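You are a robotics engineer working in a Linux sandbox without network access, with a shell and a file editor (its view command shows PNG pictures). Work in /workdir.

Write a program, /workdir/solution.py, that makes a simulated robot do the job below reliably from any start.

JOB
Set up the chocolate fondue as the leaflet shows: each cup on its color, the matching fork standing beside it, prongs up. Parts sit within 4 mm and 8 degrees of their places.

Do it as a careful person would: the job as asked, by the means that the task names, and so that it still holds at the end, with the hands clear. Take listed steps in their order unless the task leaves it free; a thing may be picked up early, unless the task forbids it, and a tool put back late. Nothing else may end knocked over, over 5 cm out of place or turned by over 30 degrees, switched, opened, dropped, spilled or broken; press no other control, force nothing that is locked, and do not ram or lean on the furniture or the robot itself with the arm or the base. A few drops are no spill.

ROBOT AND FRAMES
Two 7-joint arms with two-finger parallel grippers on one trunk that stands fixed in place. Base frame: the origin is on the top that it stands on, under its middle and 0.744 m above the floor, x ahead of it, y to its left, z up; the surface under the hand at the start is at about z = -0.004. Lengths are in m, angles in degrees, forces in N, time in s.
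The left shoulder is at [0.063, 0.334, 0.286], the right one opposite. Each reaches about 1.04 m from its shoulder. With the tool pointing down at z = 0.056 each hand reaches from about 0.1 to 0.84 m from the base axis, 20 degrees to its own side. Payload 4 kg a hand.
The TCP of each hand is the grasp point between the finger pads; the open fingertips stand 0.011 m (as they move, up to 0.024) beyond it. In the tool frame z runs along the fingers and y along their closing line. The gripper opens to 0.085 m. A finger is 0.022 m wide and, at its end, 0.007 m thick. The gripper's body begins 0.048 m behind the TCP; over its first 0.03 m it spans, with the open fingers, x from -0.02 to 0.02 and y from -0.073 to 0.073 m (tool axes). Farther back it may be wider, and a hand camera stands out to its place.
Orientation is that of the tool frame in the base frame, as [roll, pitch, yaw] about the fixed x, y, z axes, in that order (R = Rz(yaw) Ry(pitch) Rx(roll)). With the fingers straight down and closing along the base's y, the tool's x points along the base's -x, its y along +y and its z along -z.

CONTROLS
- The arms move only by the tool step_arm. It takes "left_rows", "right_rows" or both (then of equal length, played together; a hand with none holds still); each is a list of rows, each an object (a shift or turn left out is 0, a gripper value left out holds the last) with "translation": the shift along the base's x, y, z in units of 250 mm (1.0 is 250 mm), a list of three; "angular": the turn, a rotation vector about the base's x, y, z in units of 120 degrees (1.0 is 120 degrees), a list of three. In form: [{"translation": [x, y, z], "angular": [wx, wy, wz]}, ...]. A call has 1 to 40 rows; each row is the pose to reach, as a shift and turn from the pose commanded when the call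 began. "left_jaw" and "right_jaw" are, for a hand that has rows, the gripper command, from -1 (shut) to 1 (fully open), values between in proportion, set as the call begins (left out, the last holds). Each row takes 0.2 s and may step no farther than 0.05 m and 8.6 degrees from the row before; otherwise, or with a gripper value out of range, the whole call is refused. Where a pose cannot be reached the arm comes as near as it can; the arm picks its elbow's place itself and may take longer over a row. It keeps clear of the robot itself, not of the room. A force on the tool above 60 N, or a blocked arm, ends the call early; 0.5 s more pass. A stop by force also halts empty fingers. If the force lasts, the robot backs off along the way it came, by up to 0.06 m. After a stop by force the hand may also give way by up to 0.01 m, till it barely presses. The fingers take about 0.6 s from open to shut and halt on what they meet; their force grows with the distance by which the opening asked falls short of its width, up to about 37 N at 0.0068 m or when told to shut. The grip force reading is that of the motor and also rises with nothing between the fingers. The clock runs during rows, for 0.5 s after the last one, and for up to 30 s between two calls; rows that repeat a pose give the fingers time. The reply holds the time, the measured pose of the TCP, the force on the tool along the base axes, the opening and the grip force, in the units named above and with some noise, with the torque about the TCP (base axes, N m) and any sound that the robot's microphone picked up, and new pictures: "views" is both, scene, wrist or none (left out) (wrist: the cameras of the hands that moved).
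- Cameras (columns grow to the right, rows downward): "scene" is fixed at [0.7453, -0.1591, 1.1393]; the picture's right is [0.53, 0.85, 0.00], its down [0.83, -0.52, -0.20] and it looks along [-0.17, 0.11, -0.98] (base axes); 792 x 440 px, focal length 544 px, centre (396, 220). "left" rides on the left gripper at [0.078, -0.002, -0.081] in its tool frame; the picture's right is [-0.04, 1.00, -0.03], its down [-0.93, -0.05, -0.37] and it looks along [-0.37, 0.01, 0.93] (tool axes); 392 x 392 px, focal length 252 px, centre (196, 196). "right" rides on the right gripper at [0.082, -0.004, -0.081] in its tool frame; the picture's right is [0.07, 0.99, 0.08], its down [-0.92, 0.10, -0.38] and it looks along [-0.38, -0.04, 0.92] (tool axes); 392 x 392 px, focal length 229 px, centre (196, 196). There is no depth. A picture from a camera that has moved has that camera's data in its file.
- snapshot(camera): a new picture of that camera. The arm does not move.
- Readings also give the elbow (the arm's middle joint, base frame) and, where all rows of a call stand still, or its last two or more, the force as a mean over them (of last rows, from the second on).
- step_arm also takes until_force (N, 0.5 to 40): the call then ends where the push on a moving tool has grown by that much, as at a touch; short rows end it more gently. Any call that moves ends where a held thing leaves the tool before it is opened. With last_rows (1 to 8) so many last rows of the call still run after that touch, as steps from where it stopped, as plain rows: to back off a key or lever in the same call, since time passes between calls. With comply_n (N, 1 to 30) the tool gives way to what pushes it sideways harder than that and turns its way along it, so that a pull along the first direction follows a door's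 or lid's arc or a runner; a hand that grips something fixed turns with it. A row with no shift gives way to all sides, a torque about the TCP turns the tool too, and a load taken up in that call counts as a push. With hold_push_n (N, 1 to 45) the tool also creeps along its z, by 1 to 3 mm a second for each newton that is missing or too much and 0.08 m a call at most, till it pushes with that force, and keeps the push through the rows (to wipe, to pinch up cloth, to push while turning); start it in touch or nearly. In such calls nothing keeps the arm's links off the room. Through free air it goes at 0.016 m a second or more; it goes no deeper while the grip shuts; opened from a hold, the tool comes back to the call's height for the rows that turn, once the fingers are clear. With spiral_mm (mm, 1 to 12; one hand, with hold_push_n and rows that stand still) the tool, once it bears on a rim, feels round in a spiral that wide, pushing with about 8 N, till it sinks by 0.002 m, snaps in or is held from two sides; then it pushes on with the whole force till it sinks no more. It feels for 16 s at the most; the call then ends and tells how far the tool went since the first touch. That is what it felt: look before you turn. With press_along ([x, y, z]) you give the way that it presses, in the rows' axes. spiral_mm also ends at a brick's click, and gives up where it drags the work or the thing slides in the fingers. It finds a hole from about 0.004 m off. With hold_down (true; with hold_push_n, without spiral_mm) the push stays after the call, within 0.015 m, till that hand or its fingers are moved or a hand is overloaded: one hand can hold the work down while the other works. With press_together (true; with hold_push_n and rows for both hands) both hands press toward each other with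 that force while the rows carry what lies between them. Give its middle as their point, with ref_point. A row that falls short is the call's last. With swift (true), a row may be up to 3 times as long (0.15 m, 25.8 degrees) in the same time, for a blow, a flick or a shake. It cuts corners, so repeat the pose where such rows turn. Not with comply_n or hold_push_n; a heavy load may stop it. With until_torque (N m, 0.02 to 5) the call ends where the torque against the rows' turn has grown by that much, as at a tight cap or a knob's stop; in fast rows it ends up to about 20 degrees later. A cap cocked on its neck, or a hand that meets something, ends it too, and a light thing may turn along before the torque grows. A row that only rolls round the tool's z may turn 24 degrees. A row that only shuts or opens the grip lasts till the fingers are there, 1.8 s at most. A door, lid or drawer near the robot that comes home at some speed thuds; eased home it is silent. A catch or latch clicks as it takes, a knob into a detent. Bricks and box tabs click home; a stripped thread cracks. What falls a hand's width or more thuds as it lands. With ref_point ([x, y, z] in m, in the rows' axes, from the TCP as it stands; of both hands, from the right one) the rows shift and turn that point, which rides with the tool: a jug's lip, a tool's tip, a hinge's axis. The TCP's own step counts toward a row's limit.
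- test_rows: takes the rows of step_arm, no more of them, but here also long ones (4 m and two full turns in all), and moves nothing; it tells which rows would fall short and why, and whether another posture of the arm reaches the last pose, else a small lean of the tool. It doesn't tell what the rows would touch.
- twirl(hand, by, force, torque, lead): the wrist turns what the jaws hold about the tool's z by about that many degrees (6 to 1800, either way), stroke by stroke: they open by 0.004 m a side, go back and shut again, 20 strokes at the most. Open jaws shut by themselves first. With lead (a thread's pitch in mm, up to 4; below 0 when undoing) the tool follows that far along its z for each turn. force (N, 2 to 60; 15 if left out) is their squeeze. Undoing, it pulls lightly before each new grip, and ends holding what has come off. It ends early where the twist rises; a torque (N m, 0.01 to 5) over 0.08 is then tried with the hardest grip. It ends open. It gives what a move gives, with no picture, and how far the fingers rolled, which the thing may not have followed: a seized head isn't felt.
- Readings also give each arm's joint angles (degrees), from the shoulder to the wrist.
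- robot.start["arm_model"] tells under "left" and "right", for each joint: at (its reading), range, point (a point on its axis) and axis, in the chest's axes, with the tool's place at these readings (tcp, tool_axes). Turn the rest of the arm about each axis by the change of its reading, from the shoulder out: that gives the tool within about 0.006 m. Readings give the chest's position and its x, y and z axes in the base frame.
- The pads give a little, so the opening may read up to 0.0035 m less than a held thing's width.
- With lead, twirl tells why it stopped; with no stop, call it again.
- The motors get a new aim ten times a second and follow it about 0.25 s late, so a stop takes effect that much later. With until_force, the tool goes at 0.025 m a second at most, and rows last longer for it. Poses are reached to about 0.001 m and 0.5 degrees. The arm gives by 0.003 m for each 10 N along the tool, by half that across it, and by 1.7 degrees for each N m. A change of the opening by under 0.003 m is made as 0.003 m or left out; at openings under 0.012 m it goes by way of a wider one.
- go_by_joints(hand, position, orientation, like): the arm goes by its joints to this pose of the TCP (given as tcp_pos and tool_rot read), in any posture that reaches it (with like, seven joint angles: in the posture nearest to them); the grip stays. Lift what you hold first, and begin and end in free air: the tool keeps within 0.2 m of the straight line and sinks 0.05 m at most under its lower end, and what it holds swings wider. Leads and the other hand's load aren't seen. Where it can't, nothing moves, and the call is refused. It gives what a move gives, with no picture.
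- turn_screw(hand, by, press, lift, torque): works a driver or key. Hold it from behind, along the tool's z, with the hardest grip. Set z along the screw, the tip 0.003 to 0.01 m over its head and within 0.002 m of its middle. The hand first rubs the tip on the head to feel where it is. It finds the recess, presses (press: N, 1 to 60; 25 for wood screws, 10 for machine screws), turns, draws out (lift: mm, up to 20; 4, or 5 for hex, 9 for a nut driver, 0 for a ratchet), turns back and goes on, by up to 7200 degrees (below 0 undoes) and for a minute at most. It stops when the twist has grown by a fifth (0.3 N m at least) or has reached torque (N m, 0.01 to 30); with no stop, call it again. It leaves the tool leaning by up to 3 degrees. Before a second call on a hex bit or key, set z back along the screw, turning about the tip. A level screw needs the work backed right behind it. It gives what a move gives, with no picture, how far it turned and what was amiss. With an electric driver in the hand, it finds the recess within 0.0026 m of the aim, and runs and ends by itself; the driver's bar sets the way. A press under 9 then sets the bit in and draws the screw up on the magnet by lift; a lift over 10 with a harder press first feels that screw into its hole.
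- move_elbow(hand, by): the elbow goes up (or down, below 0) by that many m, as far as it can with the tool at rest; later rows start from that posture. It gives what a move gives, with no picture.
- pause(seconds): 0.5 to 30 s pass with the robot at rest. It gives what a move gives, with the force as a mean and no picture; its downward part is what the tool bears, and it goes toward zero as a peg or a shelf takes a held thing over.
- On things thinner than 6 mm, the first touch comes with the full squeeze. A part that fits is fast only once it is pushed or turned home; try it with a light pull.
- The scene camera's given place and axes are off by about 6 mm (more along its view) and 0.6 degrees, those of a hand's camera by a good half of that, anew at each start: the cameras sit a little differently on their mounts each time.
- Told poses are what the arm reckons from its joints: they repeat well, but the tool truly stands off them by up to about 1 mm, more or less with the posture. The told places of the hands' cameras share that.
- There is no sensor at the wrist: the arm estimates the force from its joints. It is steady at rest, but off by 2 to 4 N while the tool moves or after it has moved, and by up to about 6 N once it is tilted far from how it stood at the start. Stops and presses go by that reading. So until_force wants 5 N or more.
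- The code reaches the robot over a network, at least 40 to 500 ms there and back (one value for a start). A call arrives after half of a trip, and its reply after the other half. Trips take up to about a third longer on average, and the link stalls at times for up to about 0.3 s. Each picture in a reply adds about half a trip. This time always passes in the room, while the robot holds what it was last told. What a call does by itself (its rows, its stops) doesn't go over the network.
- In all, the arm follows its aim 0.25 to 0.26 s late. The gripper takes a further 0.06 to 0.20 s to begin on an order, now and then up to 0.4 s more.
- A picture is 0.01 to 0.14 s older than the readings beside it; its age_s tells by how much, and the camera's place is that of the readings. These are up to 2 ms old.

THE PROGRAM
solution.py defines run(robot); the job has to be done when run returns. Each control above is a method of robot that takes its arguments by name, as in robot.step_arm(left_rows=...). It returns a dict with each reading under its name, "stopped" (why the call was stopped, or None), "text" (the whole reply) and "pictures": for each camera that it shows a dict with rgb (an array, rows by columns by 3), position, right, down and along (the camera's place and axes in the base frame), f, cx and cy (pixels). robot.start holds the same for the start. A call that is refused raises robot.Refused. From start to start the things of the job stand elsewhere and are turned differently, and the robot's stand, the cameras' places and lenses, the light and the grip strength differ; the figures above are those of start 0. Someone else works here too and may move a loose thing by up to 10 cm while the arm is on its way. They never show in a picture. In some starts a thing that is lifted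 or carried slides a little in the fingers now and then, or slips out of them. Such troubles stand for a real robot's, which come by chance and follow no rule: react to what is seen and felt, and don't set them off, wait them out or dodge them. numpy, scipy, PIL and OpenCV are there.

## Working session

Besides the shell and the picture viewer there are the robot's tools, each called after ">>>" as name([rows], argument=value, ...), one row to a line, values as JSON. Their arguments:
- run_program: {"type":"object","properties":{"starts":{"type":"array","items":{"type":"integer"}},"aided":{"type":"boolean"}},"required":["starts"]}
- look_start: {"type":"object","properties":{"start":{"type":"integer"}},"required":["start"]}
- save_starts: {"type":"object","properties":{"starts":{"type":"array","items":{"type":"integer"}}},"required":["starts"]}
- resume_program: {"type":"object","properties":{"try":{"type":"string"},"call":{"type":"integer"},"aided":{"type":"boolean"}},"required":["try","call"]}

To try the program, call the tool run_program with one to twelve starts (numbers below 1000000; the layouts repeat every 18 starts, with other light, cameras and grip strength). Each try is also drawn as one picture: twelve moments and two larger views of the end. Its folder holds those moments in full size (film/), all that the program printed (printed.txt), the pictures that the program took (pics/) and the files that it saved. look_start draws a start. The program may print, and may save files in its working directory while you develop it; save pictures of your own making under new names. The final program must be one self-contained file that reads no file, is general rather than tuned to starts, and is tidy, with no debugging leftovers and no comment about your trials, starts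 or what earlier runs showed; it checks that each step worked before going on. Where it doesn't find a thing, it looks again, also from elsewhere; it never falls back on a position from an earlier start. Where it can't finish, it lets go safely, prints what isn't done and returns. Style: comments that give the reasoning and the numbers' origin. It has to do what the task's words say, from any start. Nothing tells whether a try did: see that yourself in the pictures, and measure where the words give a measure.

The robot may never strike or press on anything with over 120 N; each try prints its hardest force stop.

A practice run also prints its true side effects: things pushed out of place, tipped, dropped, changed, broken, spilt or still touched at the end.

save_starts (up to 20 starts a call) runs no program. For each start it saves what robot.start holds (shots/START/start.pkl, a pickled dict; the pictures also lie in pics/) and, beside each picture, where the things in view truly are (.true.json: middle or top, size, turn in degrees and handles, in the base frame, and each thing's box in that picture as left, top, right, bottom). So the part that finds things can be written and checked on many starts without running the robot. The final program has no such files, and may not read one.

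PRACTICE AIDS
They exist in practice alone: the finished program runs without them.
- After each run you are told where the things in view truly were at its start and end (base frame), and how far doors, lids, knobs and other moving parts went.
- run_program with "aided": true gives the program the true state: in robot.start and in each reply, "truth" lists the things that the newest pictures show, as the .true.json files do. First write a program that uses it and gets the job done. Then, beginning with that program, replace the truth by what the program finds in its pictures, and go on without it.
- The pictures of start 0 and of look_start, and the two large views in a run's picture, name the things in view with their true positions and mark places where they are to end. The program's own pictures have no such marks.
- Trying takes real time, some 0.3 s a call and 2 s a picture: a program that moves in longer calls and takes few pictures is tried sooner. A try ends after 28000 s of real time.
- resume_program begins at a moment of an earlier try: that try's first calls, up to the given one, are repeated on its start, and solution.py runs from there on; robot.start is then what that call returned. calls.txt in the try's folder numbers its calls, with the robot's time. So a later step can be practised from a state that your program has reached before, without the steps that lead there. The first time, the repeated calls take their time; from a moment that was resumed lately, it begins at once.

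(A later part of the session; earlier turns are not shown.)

View /tmp/s0.png

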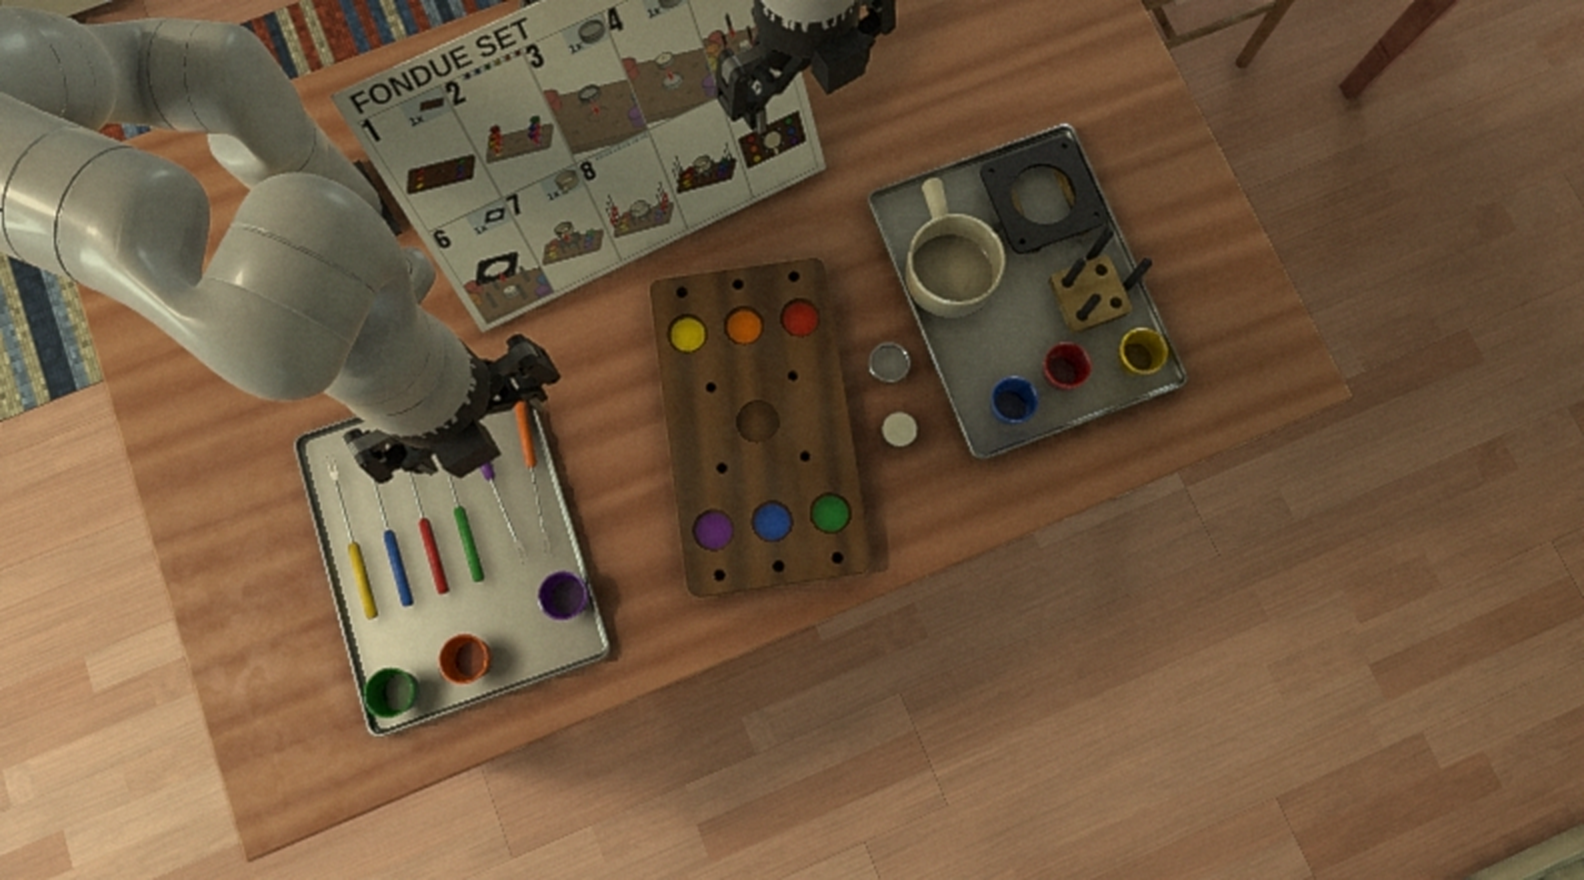

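View /tmp/g0.png

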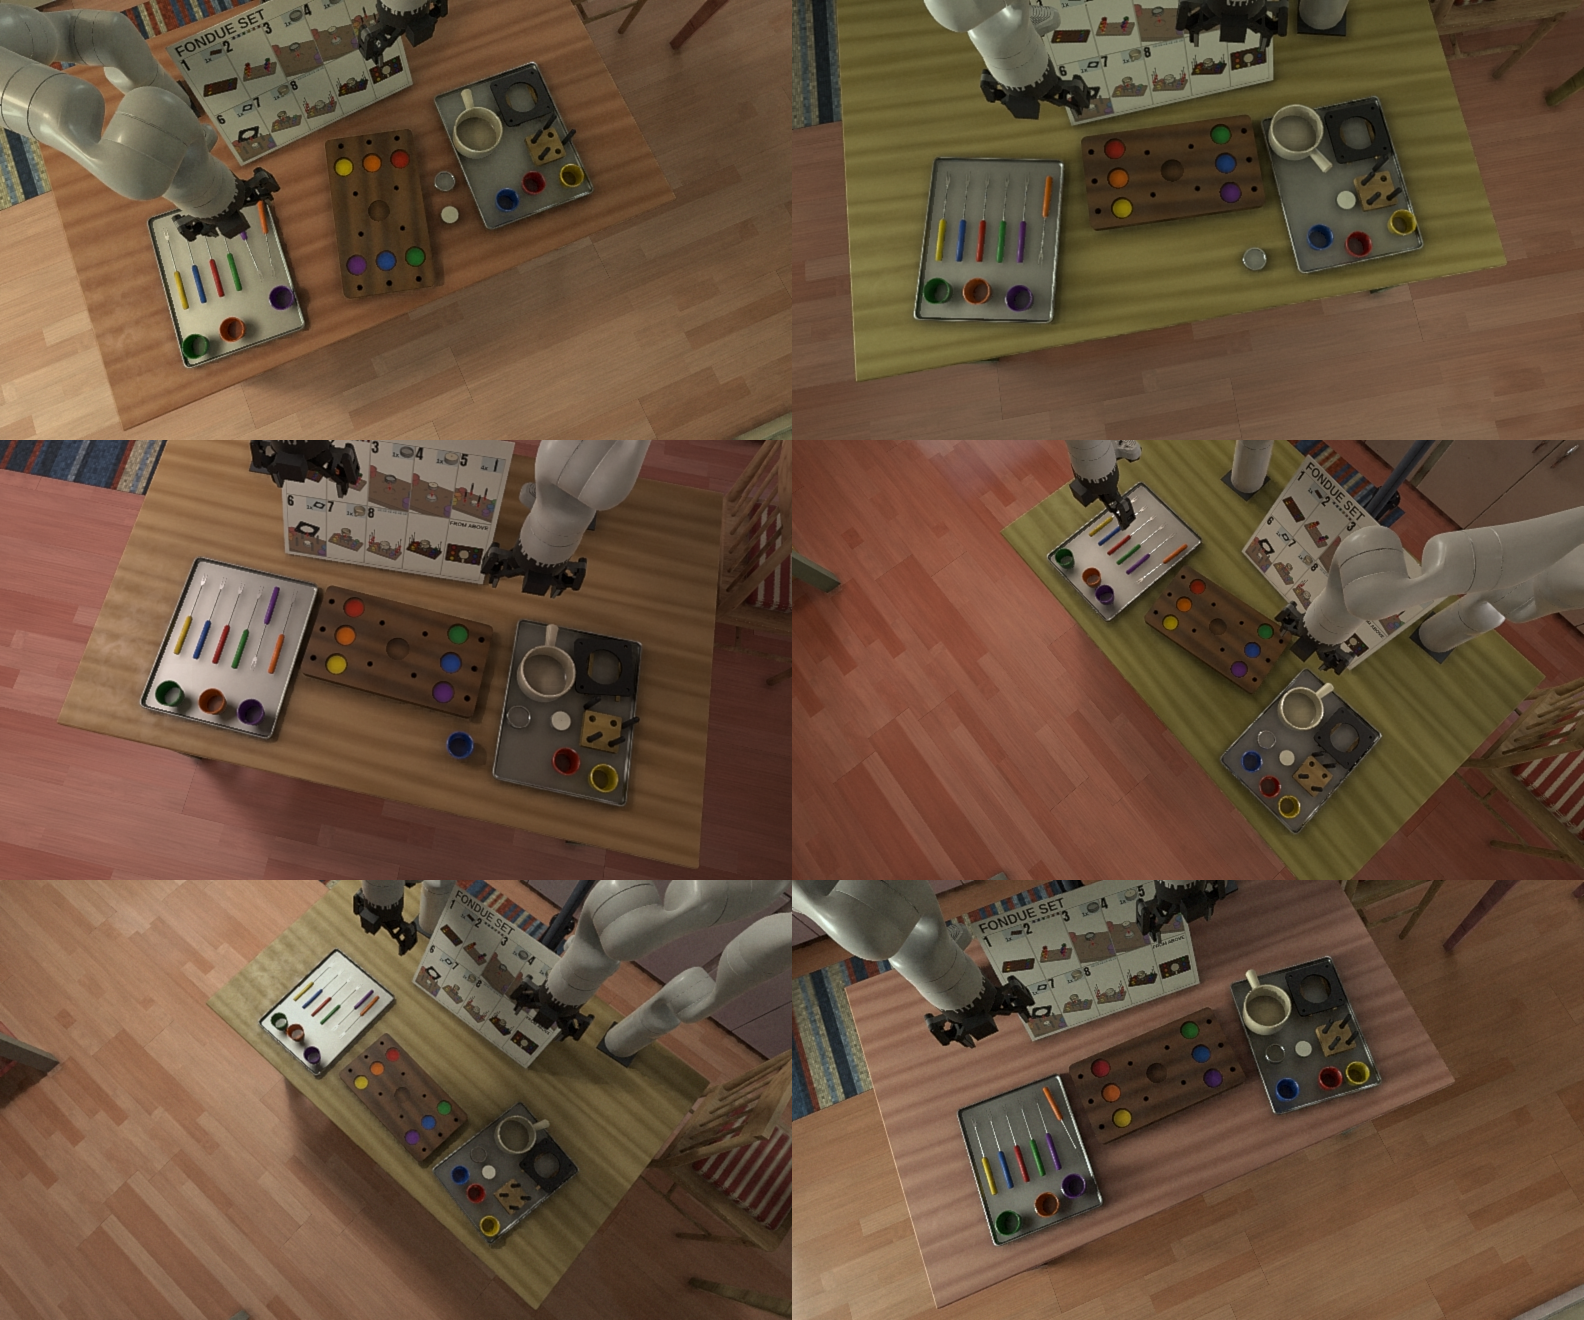

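View /tmp/g1.png

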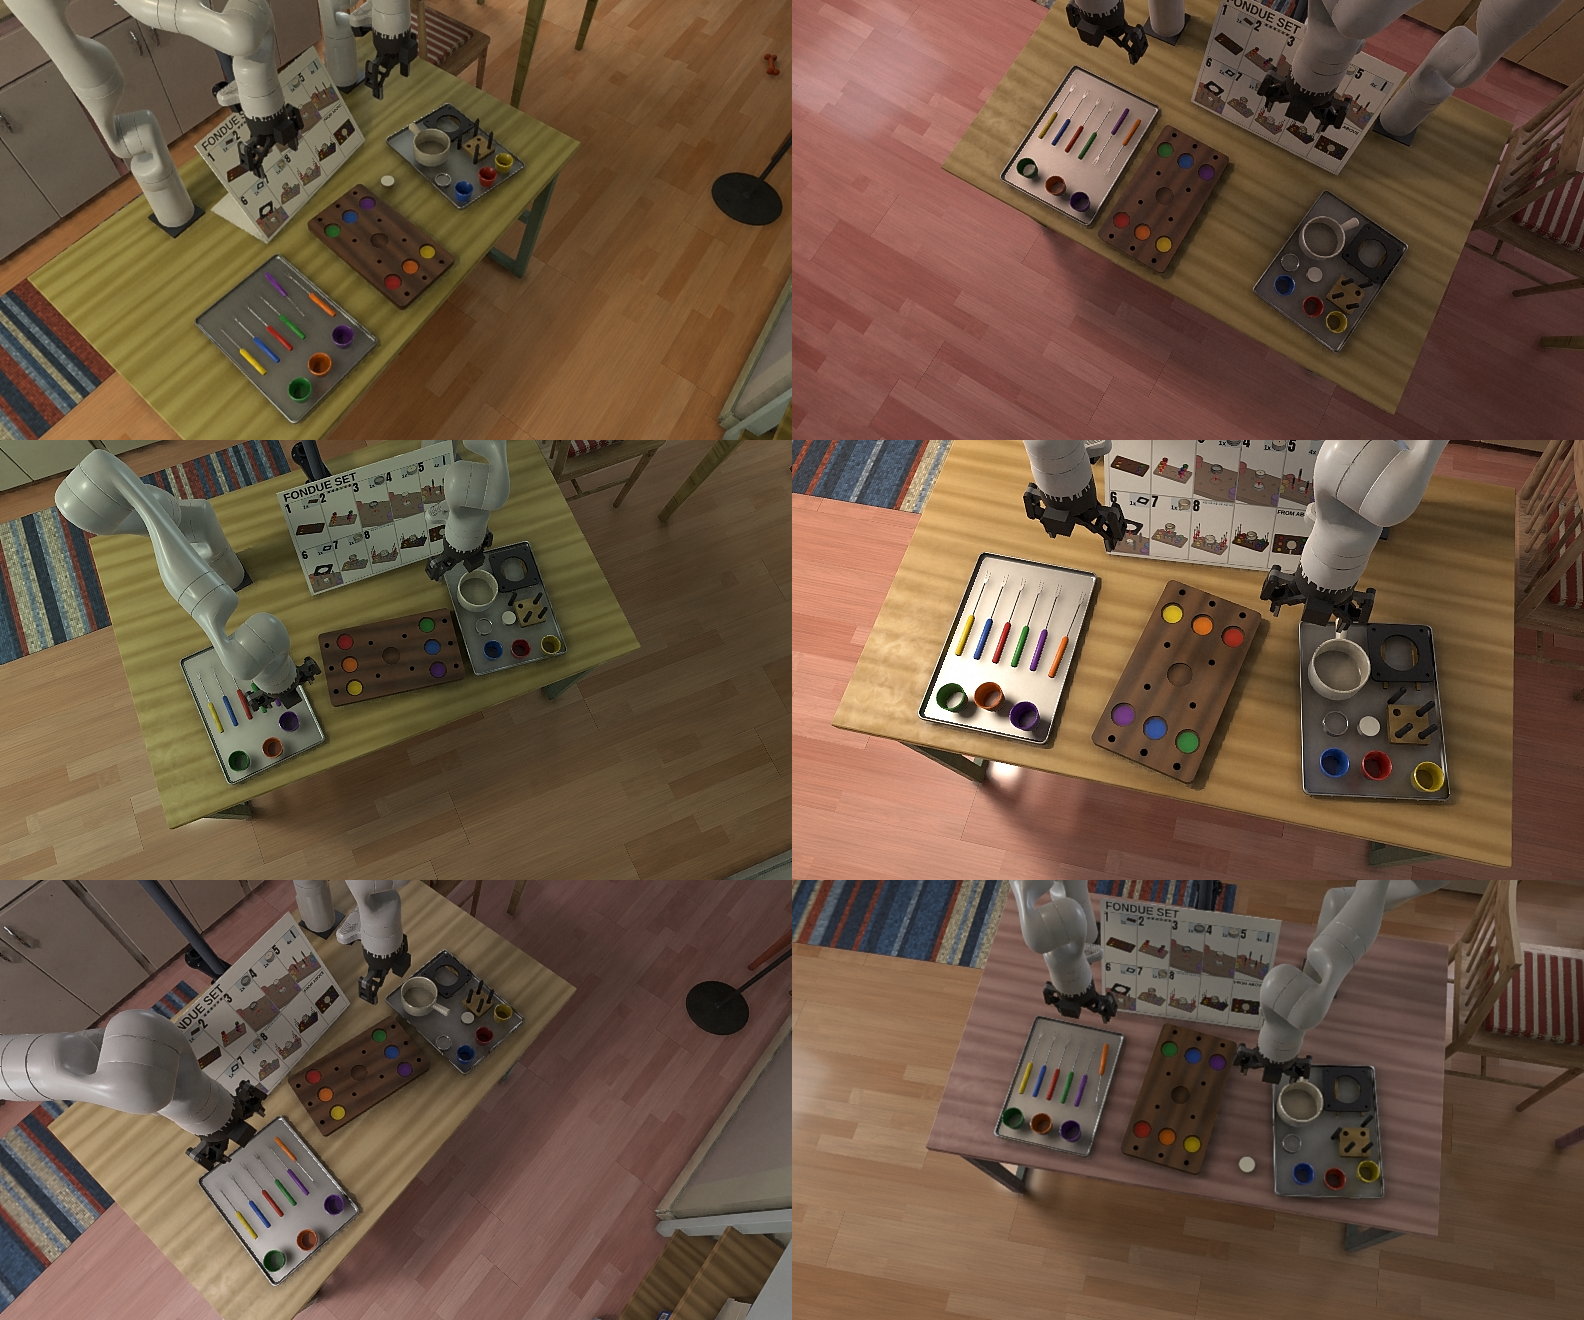

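View /tmp/g2.png

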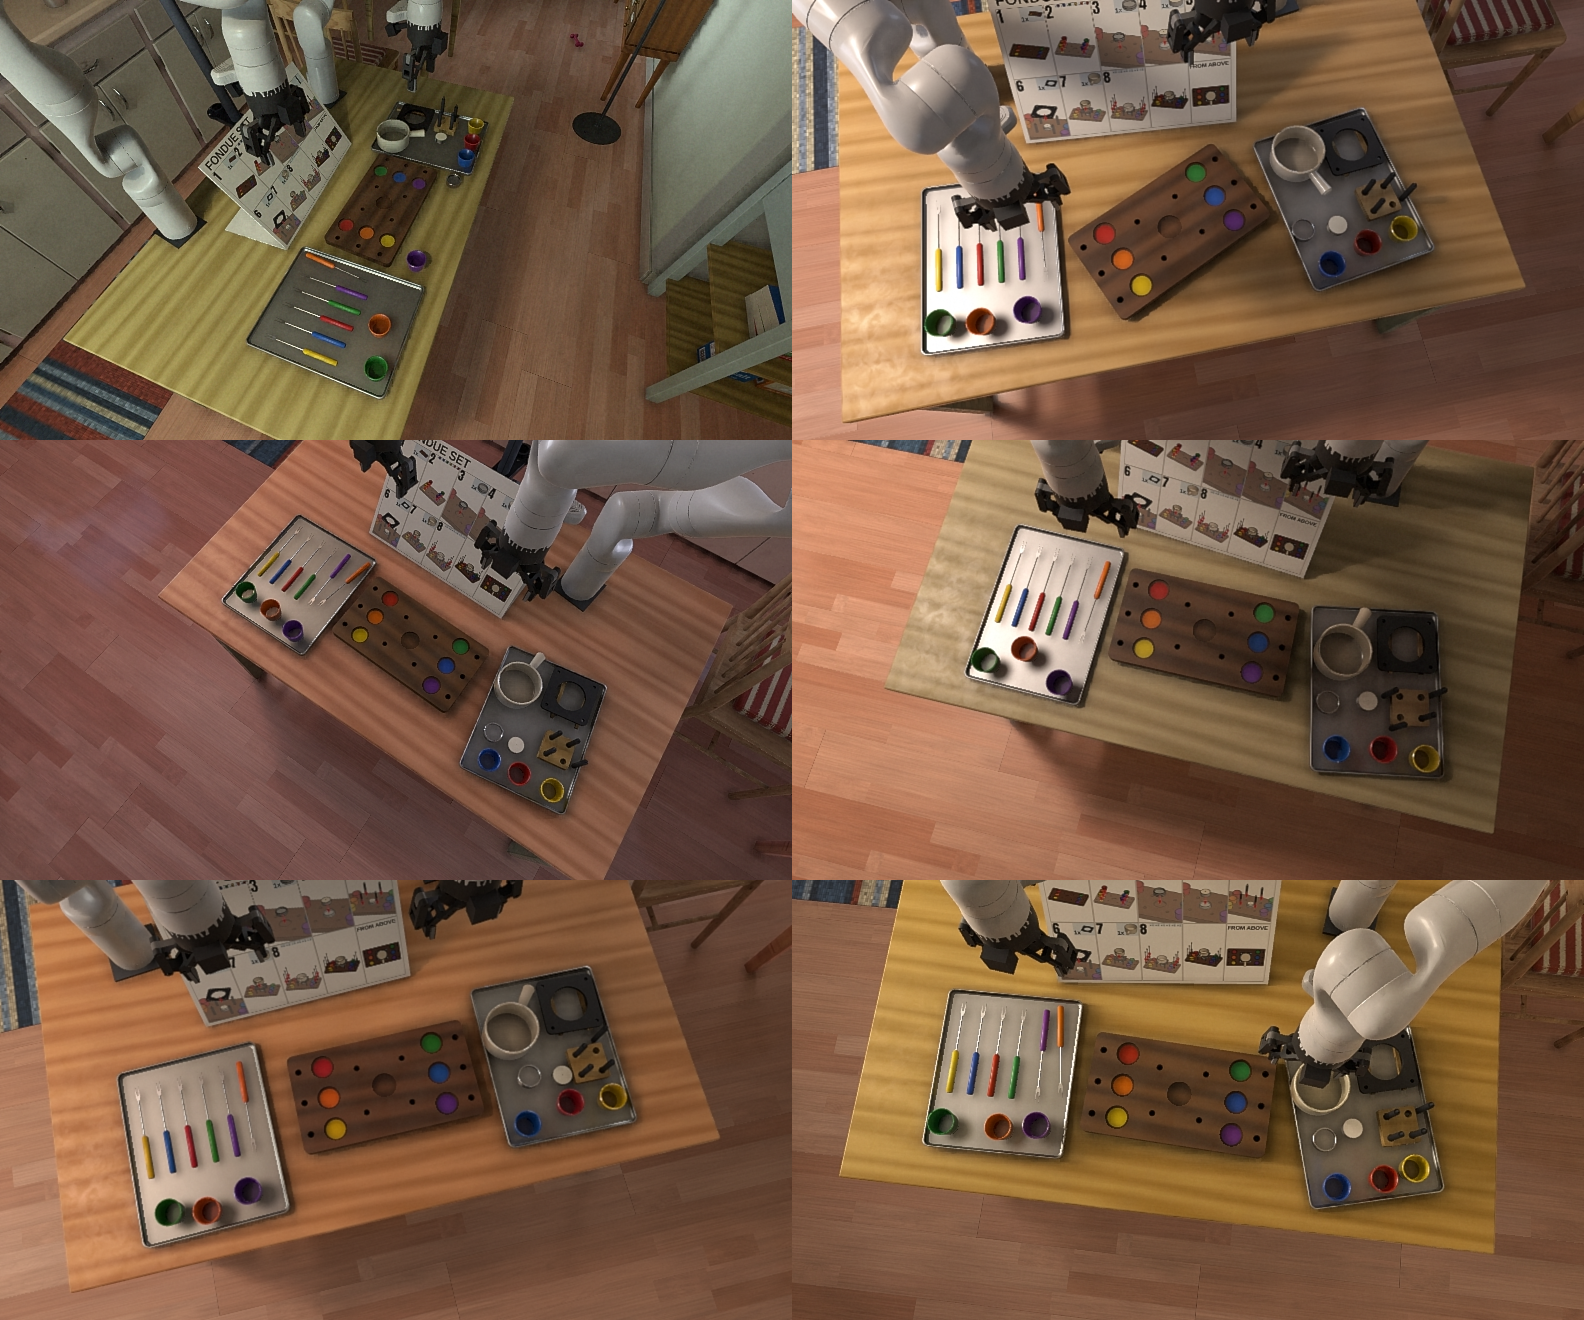

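```bash
cd /workdir; cat > /tmp/a.py <<'E'
import pickle, numpy as np, json, collections
T=collections.defaultdict(list)
for i in range(18):
    seen=set()
    for c in ('scene','left','right'):
        for t in json.load(open(f'shots/{i}/pics/000_{c}.true.json'))['things']:
            k=(t['name'],tuple(t.get('centre',t.get('top',[]))))
            if k in seen: continue
            seen.add(k); t.pop('box',None); T[t['name']].append((i,t))
for n,l in T.items():
    print('==',n,len(l), set(k for _,t in l for k in t))
    if n in('fondue board','fondue pot','pot rest','candle holder','orange fondue fork','red fondue fork') :
        for i,t in l: print(i,t['centre'],t['size'],t['yaw'],t['tilt'],t['foot_top_z'])
    else:
        c=np.array([t['centre'] for _,t in l]); s=np.array([t['size'] for _,t in l])
        print(c.min(0),c.max(0),s.min(0),s.max(0))
for i in range(18):
    s=pickle.load(open(f'shots/{i}/start.pkl','rb'))
    p=s['pictures']
    print(i,s['left_tcp_pos'],s['left_tool_rot'],s['right_tcp_pos'],s['right_tool_rot'],p['left']['f'],p['right']['f'],p['scene']['f'],s['chest position'])
E
python3 /tmp/a.py
```

```text
== fondue board 18 {'centre', 'yaw', 'name', 'size', 'foot_top_z', 'tilt'}
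0 [0.512, -0.063, 0.007] [0.342, 0.19, 0.023] -24.0 0 [-0.004, 0.019]
1 [0.437, 0.044, 0.004] [0.339, 0.188, 0.023] 102.0 0 [-0.007, 0.016]
2 [0.465, 0.021, 0.008] [0.348, 0.193, 0.023] 86.0 0 [-0.004, 0.019]
3 [0.443, -0.083, 0.01] [0.337, 0.187, 0.022] 99.0 0 [-0.002, 0.021]
4 [0.564, -0.076, 0.005] [0.334, 0.186, 0.022] 79.0 0 [-0.007, 0.016]
5 [0.462, -0.02, 0.004] [0.359, 0.199, 0.024] 87.0 0 [-0.008, 0.016]
6 [0.532, -0.088, 0.003] [0.337, 0.187, 0.022] 173.0 0 [-0.009, 0.014]
7 [0.507, -0.116, 0.005] [0.334, 0.186, 0.022] 176.0 0 [-0.006, 0.016]
8 [0.478, -0.083, 0.008] [0.339, 0.188, 0.023] 71.0 0 [-0.004, 0.019]
9 [0.527, 0.052, 0.005] [0.358, 0.199, 0.024] -7.0 0 [-0.007, 0.017]
10 [0.439, -0.021, 0.006] [0.334, 0.186, 0.022] 67.0 0 [-0.005, 0.017]
11 [0.473, 0.036, 0.006] [0.356, 0.198, 0.024] 175.0 0 [-0.006, 0.017]
12 [0.506, 0.016, 0.009] [0.346, 0.192, 0.023] 97.0 0 [-0.003, 0.02]
13 [0.486, -0.049, 0.002] [0.338, 0.188, 0.023] 105.0 0 [-0.009, 0.013]
14 [0.478, 0.121, 0.007] [0.343, 0.191, 0.023] 96.0 0 [-0.004, 0.019]
15 [0.478, 0.026, 0.009] [0.358, 0.199, 0.024] 89.0 0 [-0.003, 0.021]
16 [0.503, 0.059, 0.006] [0.346, 0.192, 0.023] 84.0 0 [-0.006, 0.017]
17 [0.51, 0.079, 0.003] [0.352, 0.195, 0.023] 95.0 0 [-0.009, 0.015]
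== candle holder 18 {'centre', 'yaw', 'name', 'size', 'foot_top_z', 'tilt'}
0 [0.53, 0.091, 0.004] [0.044, 0.044, 0.016] 85.0 0 [-0.004, 0.012]
1 [0.599, 0.212, 0.001] [0.043, 0.043, 0.016] 126.0 0 [-0.007, 0.009]
2 [0.553, 0.275, 0.008] [0.044, 0.044, 0.016] -102.0 0 [0.0, 0.016]
3 [0.566, 0.194, 0.01] [0.043, 0.043, 0.016] -4.0 0 [0.002, 0.018]
4 [0.572, 0.184, 0.005] [0.043, 0.043, 0.016] -33.0 0 [-0.003, 0.013]
5 [0.545, 0.243, 0.005] [0.046, 0.046, 0.017] 90.0 0 [-0.004, 0.013]
6 [0.543, 0.17, 0.003] [0.043, 0.043, 0.016] 68.0 0 [-0.005, 0.011]
7 [0.524, 0.225, 0.005] [0.043, 0.043, 0.016] 99.0 0 [-0.002, 0.013]
8 [0.535, 0.158, 0.008] [0.043, 0.043, 0.016] -104.0 0 [0.0, 0.016]
9 [0.538, 0.351, 0.006] [0.046, 0.046, 0.017] -87.0 0 [-0.003, 0.014]
10 [0.581, 0.174, 0.006] [0.043, 0.043, 0.016] -67.0 0 [-0.002, 0.014]
11 [0.538, 0.325, 0.006] [0.046, 0.046, 0.017] -45.0 0 [-0.002, 0.014]
12 [0.632, 0.199, 0.005] [0.044, 0.044, 0.016] 154.0 0 [-0.003, 0.013]
13 [0.577, 0.184, 0.003] [0.043, 0.043, 0.016] 28.0 0 [-0.005, 0.011]
14 [0.512, 0.41, 0.008] [0.044, 0.044, 0.016] -141.0 0 [0.0, 0.016]
15 [0.572, 0.295, 0.01] [0.046, 0.046, 0.017] -163.0 0 [0.001, 0.018]
16 [0.577, 0.328, 0.006] [0.044, 0.044, 0.016] -65.0 0 [-0.002, 0.014]
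17 [0.531, 0.366, 0.003] [0.045, 0.045, 0.017] -3.0 0 [-0.005, 0.012]
== tea light 18 {'centre', 'yaw', 'name', 'size', 'foot_top_z', 'tilt'}
[ 0.427  0.061 -0.001] [0.61  0.466 0.01 ] [0.035 0.035 0.015] [0.038 0.038 0.016]
== stand post 72 {'centre', 'yaw', 'name', 'size', 'foot_top_z', 'tilt'}
[0.403 0.252 0.034] [0.635 0.591 0.043] [0.011 0.011 0.078] [0.012 0.012 0.084]
== pot rest 18 {'centre', 'yaw', 'name', 'size', 'foot_top_z', 'tilt'}
0 [0.459, 0.339, 0.011] [0.11, 0.11, 0.008] -102.0 0 [0.007, 0.015]
1 [0.334, 0.405, 0.008] [0.109, 0.109, 0.008] -74.0 0 [0.004, 0.012]
2 [0.422, 0.426, 0.011] [0.112, 0.112, 0.008] -173.0 0 [0.008, 0.015]
3 [0.431, 0.324, 0.013] [0.109, 0.109, 0.007] 0.0 0 [0.01, 0.017]
4 [0.486, 0.344, 0.008] [0.108, 0.108, 0.007] -99.0 0 [0.005, 0.012]
5 [0.448, 0.408, 0.008] [0.116, 0.116, 0.008] -101.0 0 [0.004, 0.012]
6 [0.436, 0.352, 0.006] [0.109, 0.109, 0.007] -104.0 0 [0.003, 0.01]
7 [0.418, 0.392, 0.009] [0.108, 0.108, 0.007] -104.0 0 [0.005, 0.012]
8 [0.446, 0.313, 0.011] [0.109, 0.109, 0.008] -107.0 0 [0.008, 0.015]
9 [0.369, 0.443, 0.009] [0.115, 0.115, 0.008] -75.0 0 [0.005, 0.013]
10 [0.481, 0.358, 0.009] [0.108, 0.108, 0.007] -104.0 0 [0.006, 0.013]
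11 [0.373, 0.436, 0.009] [0.115, 0.115, 0.008] -80.0 0 [0.006, 0.013]
12 [0.397, 0.38, 0.012] [0.111, 0.111, 0.008] -78.0 0 [0.009, 0.016]
13 [0.449, 0.342, 0.006] [0.109, 0.109, 0.008] -94.0 0 [0.002, 0.01]
14 [0.323, 0.488, 0.011] [0.111, 0.111, 0.008] -72.0 0 [0.007, 0.015]
15 [0.423, 0.432, 0.013] [0.115, 0.115, 0.008] -82.0 0 [0.009, 0.017]
16 [0.466, 0.458, 0.01] [0.112, 0.112, 0.008] 81.0 0 [0.006, 0.013]
17 [0.356, 0.448, 0.007] [0.113, 0.113, 0.008] -69.0 0 [0.003, 0.011]
== fondue pot 18 {'centre', 'yaw', 'name', 'size', 'foot_top_z', 'tilt'}
0 [0.46, 0.209, 0.029] [0.101, 0.148, 0.059] -109.0 0 [0.0, 0.059]
1 [0.369, 0.294, 0.026] [0.1, 0.147, 0.058] 133.0 0 [-0.003, 0.055]
2 [0.442, 0.31, 0.03] [0.102, 0.151, 0.06] -91.0 0 [0.0, 0.06]
3 [0.439, 0.205, 0.031] [0.099, 0.146, 0.058] -99.0 0 [0.002, 0.06]
4 [0.459, 0.241, 0.026] [0.098, 0.145, 0.058] -123.0 0 [-0.003, 0.055]
5 [0.425, 0.272, 0.027] [0.106, 0.156, 0.062] -97.0 0 [-0.004, 0.058]
6 [0.441, 0.236, 0.024] [0.099, 0.146, 0.058] -109.0 0 [-0.005, 0.053]
7 [0.427, 0.28, 0.026] [0.098, 0.145, 0.058] -128.0 0 [-0.002, 0.055]
8 [0.43, 0.195, 0.029] [0.1, 0.147, 0.058] -107.0 0 [0.0, 0.058]
9 [0.421, 0.329, 0.028] [0.105, 0.155, 0.062] -83.0 0 [-0.003, 0.059]
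10 [0.481, 0.245, 0.027] [0.098, 0.145, 0.058] 89.0 0 [-0.002, 0.056]
11 [0.42, 0.325, 0.028] [0.105, 0.154, 0.061] -92.0 0 [-0.002, 0.059]
12 [0.415, 0.257, 0.031] [0.102, 0.15, 0.06] 127.0 0 [0.001, 0.061]
13 [0.462, 0.232, 0.024] [0.1, 0.147, 0.058] 103.0 0 [-0.005, 0.053]
14 [0.374, 0.381, 0.029] [0.101, 0.149, 0.059] -88.0 0 [0.0, 0.059]
15 [0.451, 0.311, 0.032] [0.105, 0.155, 0.062] -110.0 0 [0.001, 0.063]
16 [0.471, 0.335, 0.028] [0.102, 0.15, 0.06] -134.0 0 [-0.002, 0.058]
17 [0.418, 0.321, 0.025] [0.104, 0.152, 0.061] -62.0 0 [-0.005, 0.056]
== red dipping cup 18 {'centre', 'yaw', 'name', 'size', 'foot_top_z', 'tilt'}
[0.55  0.197 0.012] [0.663 0.508 0.019] [0.048 0.046 0.034] [0.052 0.049 0.036]
== red fondue fork 18 {'centre', 'yaw', 'name', 'size', 'foot_top_z', 'tilt'}
0 [0.404, -0.41, 0.006] [0.011, 0.011, 0.181] -103.0 90 [0.0, 0.011]
1 [0.549, -0.313, 0.003] [0.011, 0.011, 0.179] -88.0 90 [-0.003, 0.008]
2 [0.469, -0.326, 0.006] [0.011, 0.011, 0.183] -93.0 90 [0.0, 0.011]
3 [0.408, -0.432, 0.008] [0.011, 0.011, 0.178] -92.0 90 [0.002, 0.014]
4 [0.443, -0.421, 0.003] [0.011, 0.011, 0.176] -95.0 90 [-0.002, 0.009]
5 [0.456, -0.37, 0.003] [0.012, 0.012, 0.189] -96.0 90 [-0.003, 0.008]
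6 [0.465, -0.416, 0.001] [0.011, 0.011, 0.178] -95.0 90 [-0.005, 0.006]
7 [0.42, -0.39, 0.003] [0.011, 0.011, 0.176] -93.0 90 [-0.002, 0.009]
8 [0.342, -0.447, 0.006] [0.011, 0.011, 0.179] -96.0 90 [0.0, 0.011]
9 [0.501, -0.301, 0.004] [0.012, 0.012, 0.189] -86.0 90 [-0.002, 0.009]
10 [0.401, -0.397, 0.004] [0.011, 0.011, 0.176] -106.0 90 [-0.002, 0.009]
11 [0.453, -0.281, 0.003] [0.012, 0.012, 0.188] -92.0 90 [-0.002, 0.009]
12 [0.548, -0.341, 0.007] [0.011, 0.011, 0.183] -79.0 90 [0.001, 0.013]
13 [0.38, -0.388, 0.001] [0.011, 0.011, 0.179] -102.0 90 [-0.005, 0.006]
14 [0.506, -0.226, 0.005] [0.011, 0.011, 0.181] -81.0 90 [0.0, 0.011]
15 [0.453, -0.32, 0.007] [0.012, 0.012, 0.189] -93.0 90 [0.001, 0.013]
16 [0.443, -0.319, 0.004] [0.011, 0.011, 0.183] -95.0 90 [-0.002, 0.01]
17 [0.507, -0.287, 0.001] [0.012, 0.012, 0.186] -82.0 90 [-0.005, 0.007]
== orange dipping cup 18 {'centre', 'yaw', 'name', 'size', 'foot_top_z', 'tilt'}
[ 0.525 -0.443  0.012] [ 0.696 -0.183  0.02 ] [0.048 0.046 0.034] [0.052 0.049 0.036]
== orange fondue fork 18 {'centre', 'yaw', 'name', 'size', 'foot_top_z', 'tilt'}
0 [0.433, -0.292, 0.006] [0.011, 0.011, 0.181] 71.0 90 [0.0, 0.011]
1 [0.551, -0.194, 0.003] [0.011, 0.011, 0.179] 91.0 90 [-0.003, 0.008]
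2 [0.467, -0.213, 0.006] [0.011, 0.011, 0.183] -92.0 90 [0.0, 0.011]
3 [0.419, -0.313, 0.008] [0.011, 0.011, 0.178] 85.0 90 [0.002, 0.014]
4 [0.452, -0.317, 0.003] [0.011, 0.011, 0.176] 87.0 90 [-0.002, 0.009]
5 [0.467, -0.258, 0.003] [0.012, 0.012, 0.189] 92.0 90 [-0.003, 0.008]
6 [0.485, -0.297, 0.001] [0.011, 0.011, 0.178] -95.0 90 [-0.005, 0.006]
7 [0.437, -0.271, 0.003] [0.011, 0.011, 0.176] 87.0 90 [-0.002, 0.009]
8 [0.364, -0.334, 0.006] [0.011, 0.011, 0.179] 79.0 90 [0.0, 0.011]
9 [0.499, -0.182, 0.004] [0.012, 0.012, 0.189] -90.0 90 [-0.002, 0.009]
10 [0.441, -0.299, 0.004] [0.011, 0.011, 0.176] 76.0 90 [-0.002, 0.009]
11 [0.464, -0.171, 0.003] [0.012, 0.012, 0.188] 95.0 90 [-0.002, 0.009]
12 [0.512, -0.214, 0.007] [0.011, 0.011, 0.183] 95.0 90 [0.001, 0.013]
13 [0.415, -0.277, 0.001] [0.011, 0.011, 0.179] 79.0 90 [-0.005, 0.006]
14 [0.477, -0.11, 0.005] [0.011, 0.011, 0.181] 87.0 90 [0.0, 0.011]
15 [0.461, -0.21, 0.007] [0.012, 0.012, 0.189] 85.0 90 [0.001, 0.013]
16 [0.454, -0.202, 0.004] [0.011, 0.011, 0.183] 84.0 90 [-0.002, 0.01]
17 [0.481, -0.167, 0.001] [0.012, 0.012, 0.186] 106.0 90 [-0.005, 0.007]
== yellow dipping cup 18 {'centre', 'yaw', 'name', 'size', 'foot_top_z', 'tilt'}
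[0.515 0.266 0.012] [0.707 0.581 0.019] [0.048 0.046 0.034] [0.052 0.049 0.036]
== yellow fondue fork 18 {'centre', 'yaw', 'name', 'size', 'foot_top_z', 'tilt'}
[ 0.334 -0.522  0.001] [ 0.563 -0.304  0.008] [0.011 0.011 0.176] [0.012 0.012 0.189]
== green dipping cup 18 {'centre', 'yaw', 'name', 'size', 'foot_top_z', 'tilt'}
[ 0.511 -0.526  0.012] [ 0.735 -0.265  0.02 ] [0.048 0.046 0.034] [0.052 0.049 0.036]
0 [0.3667, 0.084, 0.3384] [-180.0, -0.1, -179.9] [0.4707, -0.2716, 0.335] [-180.0, 0.1, 180.0] 252.0 228.9 544.0 [-0.0001, 0.0, 0.2861]
1 [0.3535, 0.1287, 0.3707] [180.0, 0.2, -180.0] [0.4384, -0.139, 0.2903] [180.0, 0.0, 180.0] 259.3 258.2 604.4 [-0.0001, -0.0001, 0.2858]
2 [0.4083, 0.2108, 0.2834] [180.0, -0.1, 179.9] [0.3524, -0.1316, 0.3732] [180.0, 0.0, -180.0] 213.2 261.6 585.1 [0.0003, -0.0002, 0.2859]
3 [0.446, 0.1118, 0.3149] [180.0, 0.0, 180.0] [0.4974, -0.3599, 0.2972] [180.0, 0.0, 180.0] 226.6 249.5 448.6 [0.0001, -0.0001, 0.286]
4 [0.3629, 0.0997, 0.3714] [180.0, 0.1, 180.0] [0.3744, -0.2658, 0.3331] [-179.9, 0.0, -179.8] 260.3 206.9 410.9 [0.0, 0.0002, 0.2858]
5 [0.3619, 0.1037, 0.3739] [179.9, -0.1, -180.0] [0.3936, -0.2385, 0.3799] [179.9, 0.0, 179.9] 243.0 226.6 510.6 [0.0002, -0.0001, 0.2858]
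6 [0.4553, 0.0634, 0.3667] [-180.0, 0.0, 180.0] [0.3976, -0.231, 0.346] [179.9, 0.1, 180.0] 258.4 245.6 592.8 [-0.0001, 0.0001, 0.2857]
7 [0.3655, 0.0885, 0.3773] [-180.0, 0.0, -180.0] [0.3698, -0.2735, 0.344] [180.0, 0.0, 179.8] 209.9 225.9 478.4 [0.0, -0.0003, 0.286]
8 [0.4498, 0.0955, 0.2963] [-180.0, 0.0, -180.0] [0.499, -0.3355, 0.2965] [180.0, 0.0, 180.0] 234.9 208.4 604.4 [-0.0, -0.0001, 0.2857]
9 [0.4893, 0.2362, 0.2997] [180.0, 0.0, -180.0] [0.4429, -0.1272, 0.2812] [180.0, 0.1, 179.8] 224.2 224.0 604.4 [0.0001, 0.0, 0.286]
10 [0.4483, 0.1022, 0.2834] [180.0, 0.0, 180.0] [0.4399, -0.319, 0.3811] [180.0, 0.1, 180.0] 247.0 237.4 449.4 [-0.0001, -0.0001, 0.2858]
11 [0.4956, 0.2231, 0.309] [-179.9, 0.0, -180.0] [0.4239, -0.1774, 0.2742] [-180.0, 0.0, -179.9] 211.5 222.5 604.4 [0.0001, 0.0, 0.2858]
12 [0.5005, 0.2116, 0.304] [180.0, 0.1, 180.0] [0.4211, -0.1853, 0.3609] [179.9, 0.0, 180.0] 244.4 246.3 397.7 [0.0, 0.0001, 0.2859]
13 [0.3683, 0.0782, 0.3555] [180.0, 0.0, -179.9] [0.4787, -0.2585, 0.2782] [-180.0, 0.1, -179.9] 259.1 243.5 604.4 [0.0001, -0.0001, 0.2859]
14 [0.3854, 0.2512, 0.3568] [180.0, 0.1, 179.9] [0.3715, -0.0587, 0.3463] [180.0, 0.0, 179.9] 258.3 222.3 466.0 [0.0001, -0.0, 0.2859]
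15 [0.3331, 0.1751, 0.3673] [180.0, 0.0, -179.9] [0.4301, -0.1633, 0.3216] [180.0, 0.1, 180.0] 259.8 208.4 567.5 [0.0, -0.0, 0.2859]
16 [0.4069, 0.2145, 0.3765] [-180.0, 0.0, 180.0] [0.3603, -0.1085, 0.3728] [-180.0, 0.0, 180.0] 243.9 231.0 598.5 [-0.0, 0.0001, 0.2858]
17 [0.4745, 0.2652, 0.2903] [-180.0, 0.0, -179.9] [0.4345, -0.1501, 0.342] [180.0, 0.0, -180.0] 234.0 258.8 604.4 [-0.0, -0.0001, 0.2858]
```

```bash
cd /workdir; mkdir -p dev; cat > dev/base0.py <<'E'
import numpy as np, pickle
from scipy.spatial.transform import Rotation as Rot
def Rz(a): return Rot.from_euler('z',a,degrees=True).as_matrix()
def Ry(a): return Rot.from_euler('y',a,degrees=True).as_matrix()
def Rx(a): return Rot.from_euler('x',a,degrees=True).as_matrix()
DOWN=np.diag([-1.,1,-1])
class B:
    def __init__(s,robot):
        s.r=robot; s.last=robot.start; s.n=0; s.shots=[]
    def pose(s,h):
        return np.array(s.last[h+'_tcp_pos']),Rot.from_euler('xyz',s.last[h+'_tool_rot'],degrees=True).as_matrix()
    def move(s,h,p=None,R=None,jaw=None,step=0.045,astep=8,**kw):
        p0,R0=s.pose(h)
        p=p0 if p is None else np.array(p,float); R=R0 if R is None else R
        d=p-p0; w=Rot.from_matrix(R@R0.T).as_rotvec(degrees=True)
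        n=int(max(1,np.ceil(np.linalg.norm(d)/step),np.ceil(np.linalg.norm(w)/astep)))
        rows=[dict(translation=list(d*(i/n)/.25),angular=list(w*(i/n)/120)) for i in range(1,n+1)]
        a={h+'_rows':rows}; a.update(kw)
        if jaw is not None: a[h+'_jaw']=float(np.clip(jaw/0.085*2-1,-1,1))
        r=s.r.step_arm(**a); s.last={**s.last,**r}
        q,Q=s.pose(h)
        print(h,'move',p.round(4),'err',((q-p)*1000).round(1),Rot.from_matrix(Q@R.T).as_rotvec(degrees=True).round(2),r['stopped'],r[h+'_contact_force'],r[h+'_opening'],r[h+'_grip_force'],r[h+'_joint angles'],r['clock'])
        return r
    def snap(s,c,tag=''):
        r=s.r.snapshot(camera=c); s.last={**s.last,**r}
        s.shots.append((tag,c,r)); return r
    def save(s): pickle.dump(s.shots,open('shots.pkl','wb'))
E
cat dev/base0.py > solution.py; cat >> solution.py <<'E'
def run(robot):
    b=B(robot)
    print(robot.start.get('truth'))
    r=b.move('right',[0.45,-0.45,0.3],DOWN)
    print(r['text']); print(r.keys())
    b.move('left',[0.45,0.35,0.3],DOWN)
    r=b.snap('scene'); print(r['text']); print(r.keys())
    b.move('left',[0.45,0.1,0.3],Rz(-90)@DOWN)
    R=Rz(-180)@Ry(-20)@DOWN
    b.move('left',[0.40,0.0,0.3],Rz(-170)@DOWN)
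    b.move('left',[0.33,0.0,0.28],R); b.snap('left')
    for y in (0.14,0.05,-0.04,-0.13,-0.2):
        b.move('left',[0.21,y,0.23],R); b.snap('left')
    for y in (-0.2,-0.13,-0.04,0.05,0.14):
        b.move('left',[0.29,y,0.12],R); b.snap('left')
    b.move('left',[0.45,0.1,0.3],Rz(-90)@DOWN)
    b.move('left',[0.45,0.2,0.2],DOWN)
    for p in ([0.46,0.209,0.13],[0.459,0.339,0.1],[0.57,0.325,0.14],[0.56,0.08,0.07],[0.512,-0.063,0.1],[0.64,0.25,0.1]):
        b.move('left',np.array(p)+[0,0,0.05],DOWN)
        b.move('left',p,DOWN); b.snap('left')
    b.move('left',[0.5,0.2,0.25],DOWN)
    b.move('right',[0.42,-0.41,0.1],DOWN); b.snap('right')
    b.move('right',[0.42,-0.41,0.05],DOWN); b.snap('right')
    b.save()
E
python3 - <<'E'
import pickle,numpy as np
s=pickle.load(open('/workdir/shots/0/start.pkl','rb'))['pictures']['scene']
def at(u,v,z):
    d=s['along']+s['right']*(u-s['cx'])/s['f']+s['down']*(v-s['cy'])/s['f']
    return s['position']+d*(z-s['position'][2])/d[2]
print(at(242,165,0),at(412,82,0),[at(167,48,z) for z in (.15,.2,.25,.3)])
E
```

```text
[ 0.26822307 -0.25648682  0.        ] [0.30071602 0.16205004 0.        ] [array([ 0.04027682, -0.25287979,  0.15      ]), array([ 0.07590924, -0.24814009,  0.2       ]), array([ 0.11154167, -0.24340038,  0.25      ]), array([ 0.1471741 , -0.23866068,  0.3       ])]
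```

```bash
cd /workdir; sed -i 's/Ry(-20)@DOWN/Ry(-35)@DOWN/; s/\[0.21,y,0.23\]/[0.215+0.077*y,y,0.225]/; s/\[0.29,y,0.12\]/[0.28+0.077*y,y,0.125]/; s/\[0.33,0.0,0.28\]/[0.36,-0.04,0.27]/' solution.py
```

```text
(no output)
```

>>> run_program(starts=[0], aided=true)

```text
start 0: the program ran to its end; ended at 50 s after 52 calls; force stops 0; side effects: none; picture: runs/002_start0/film.png
truly, at the start (base frame, m): fondue board middle [0.512, -0.063, 0.007], turned -24.0 degrees; candle holder middle [0.53, 0.091, 0.004], turned 85.0 degrees; tea light middle [0.597, 0.061, 0.004], turned 54.0 degrees; stand post middle [0.596, 0.295, 0.04], turned 171.0 degrees; stand post middle [0.557, 0.303, 0.04], turned 159.0 degrees; stand post middle [0.593, 0.361, 0.04], turned -64.0 degrees; stand post middle [0.545, 0.347, 0.04], turned -121.0 degrees; pot rest middle [0.459, 0.339, 0.011], turned -102.0 degrees; fondue pot middle [0.46, 0.209, 0.029], turned -109.0 degrees; red dipping cup middle [0.636, 0.243, 0.017], turned 45.0 degrees; red fondue fork middle [0.404, -0.41, 0.006], turned -103.0 degrees; orange dipping cup middle [0.566, -0.438, 0.017], turned -83.0 degrees; orange fondue fork middle [0.433, -0.292, 0.006], turned 71.0 degrees; yellow dipping cup middle [0.665, 0.319, 0.017], turned 39.0 degrees; yellow fondue fork middle [0.387, -0.484, 0.006], turned -103.0 degrees; green dipping cup middle [0.555, -0.515, 0.017], turned 15.0 degrees
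truly, at the end (base frame, m): fondue board middle [0.512, -0.063, 0.007], turned -24.0 degrees; candle holder middle [0.53, 0.091, 0.004], turned 85.0 degrees; tea light middle [0.597, 0.061, 0.004], turned 54.0 degrees; stand post middle [0.596, 0.295, 0.04], turned 171.0 degrees; stand post middle [0.557, 0.303, 0.04], turned 159.0 degrees; stand post middle [0.593, 0.361, 0.04], turned -64.0 degrees; stand post middle [0.545, 0.347, 0.04], turned -121.0 degrees; pot rest middle [0.459, 0.339, 0.011], turned -102.0 degrees; fondue pot middle [0.46, 0.209, 0.029], turned -109.0 degrees; red dipping cup middle [0.636, 0.243, 0.017], turned 45.0 degrees; red fondue fork middle [0.404, -0.41, 0.006], turned -103.0 degrees; orange dipping cup middle [0.566, -0.438, 0.017], turned -83.0 degrees; orange fondue fork middle [0.433, -0.292, 0.006], turned 71.0 degrees; yellow dipping cup middle [0.665, 0.319, 0.017], turned 39.0 degrees; yellow fondue fork middle [0.387, -0.484, 0.006], turned -103.0 degrees; green dipping cup middle [0.555, -0.515, 0.017], turned 15.0 degrees
ne [0.0, 0.7, -1.1] 0.0853 0.0 [-3.8, 73.0, -124.2, 90.6, 67.6, 117.2, 175.5] 21.2
left move [0.45 0.2  0.2 ] err [-0.7  0.6  0.3] [-0.2  0.2  0.1] None [1.3, 1.7, -0.9] 0.0853 0.1 [-27.2, 60.4, -97.4, 100.9, 59.4, 90.8, 104.0] 24.4
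left move [0.46  0.209 0.18 ] err [-0.3 -0.6 -0.9] [ 0.3 -0.1 -0.1] None [-0.7, -0.7, 0.8] 0.0853 0.0 [-27.5, 62.3, -95.3, 101.6, 62.0, 89.4, 104.9] 25.2
left move [0.46  0.209 0.13 ] err [ 0.4  0.  -0.1] [-0.1  0.  -0.1] None [1.3, -0.7, -0.1] 0.0853 0.2 [-27.3, 66.7, -91.8, 105.4, 67.0, 85.5, 102.5] 26.5
left move [0.459 0.339 0.15 ] err [ 0.5 -0.2  0.8] [-0.1  0.  -0.1] None [1.7, -0.7, -1.0] 0.0853 0.0 [-46.6, 67.3, -97.6, 107.3, 66.1, 90.0, 117.9] 28.7
left move [0.459 0.339 0.1  ] err [-0.4  1.   0.2] [-0.1 -0.1 -0.1] None [1.1, 0.5, -0.2] 0.0853 0.0 [-46.3, 71.7, -93.0, 111.1, 71.8, 86.1, 115.5] 30.5
left move [0.57  0.325 0.19 ] err [-0.2 -0.3  0.1] [0.1 0.2 0.4] None [-0.3, 0.3, 0.1] 0.0853 0.1 [-35.0, 66.9, -93.9, 81.7, 67.5, 97.0, 130.7] 32.2
left move [0.57  0.325 0.14 ] err [ 0.8  0.3 -0.7] [ 0.2 -0.1 -0.1] None [-0.9, 0.8, 0.6] 0.0853 0.0 [-35.6, 71.0, -91.3, 86.0, 71.3, 92.7, 129.0] 33.2
left move [0.56 0.08 0.12] err [-0.8 -0.4  0.3] [-0.1 -0.   0. ] None [1.0, 0.3, 0.0] 0.0853 0.0 [-5.1, 72.1, -85.9, 76.1, 71.6, 90.4, 109.6] 35.5
left move [0.56 0.08 0.07] err [0.5 0.1 0.6] [-0.2 -0.   0. ] None [1.1, -0.1, -0.1] 0.0853 0.1 [-5.5, 76.1, -83.4, 78.6, 75.0, 86.3, 108.2] 36.5
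left move [ 0.512 -0.063  0.15 ] err [-0.5 -0.7 -0.1] [ 0.2  0.1 -0. ] None [0.4, -0.6, 0.7] 0.0853 0.0 [14.6, 70.5, -84.2, 62.8, 70.0, 94.0, 102.9] 38.2
left move [ 0.512 -0.063  0.1  ] err [ 0.7  0.5 -0.3] [-0. -0.  0.] None [0.9, -1.2, 1.2] 0.0853 0.0 [13.5, 74.4, -82.6, 66.6, 72.7, 89.5, 101.1] 39.3
left move [0.64 0.25 0.15] err [-0.2 -0.7  0.3] [-0.2 -0.1 -0.1] None [-0.3, -0.5, 0.7] 0.0853 0.0 [-20.5, 71.6, -87.9, 67.0, 72.2, 95.1, 133.1] 42.5
left move [0.64 0.25 0.1 ] err [ 0.  -0.2 -0.3] [-0.1 -0.1 -0. ] None [-0.8, -1.3, 0.3] 0.0853 0.1 [-21.3, 75.6, -86.0, 70.5, 75.0, 91.0, 131.3] 43.6
left move [0.5  0.2  0.25] err [-0.3  0.6 -0.4] [ 0.1  0.1 -0.1] None [1.0, -0.9, -0.3] 0.0853 0.2 [-24.0, 58.9, -97.4, 86.4, 59.0, 98.4, 113.4] 46.2
right move [ 0.42 -0.41  0.1 ] err [-0.5 -0.2 -0.4] [-0.  0. -0.] None [-1.0, 0.0, 1.0] 0.0853 0.1 [-54.1, 43.4, -63.1, 116.8, 50.4, 52.8, 142.9] 48.0
right move [ 0.42 -0.41  0.05] err [0.4 0.6 0.1] [ 0.1  0.1 -0. ] None [-0.2, -1.2, 2.5] 0.0853 0.1 [-50.2, 48.6, -57.2, 119.1, 58.7, 47.4, 136.4] 49.5
```

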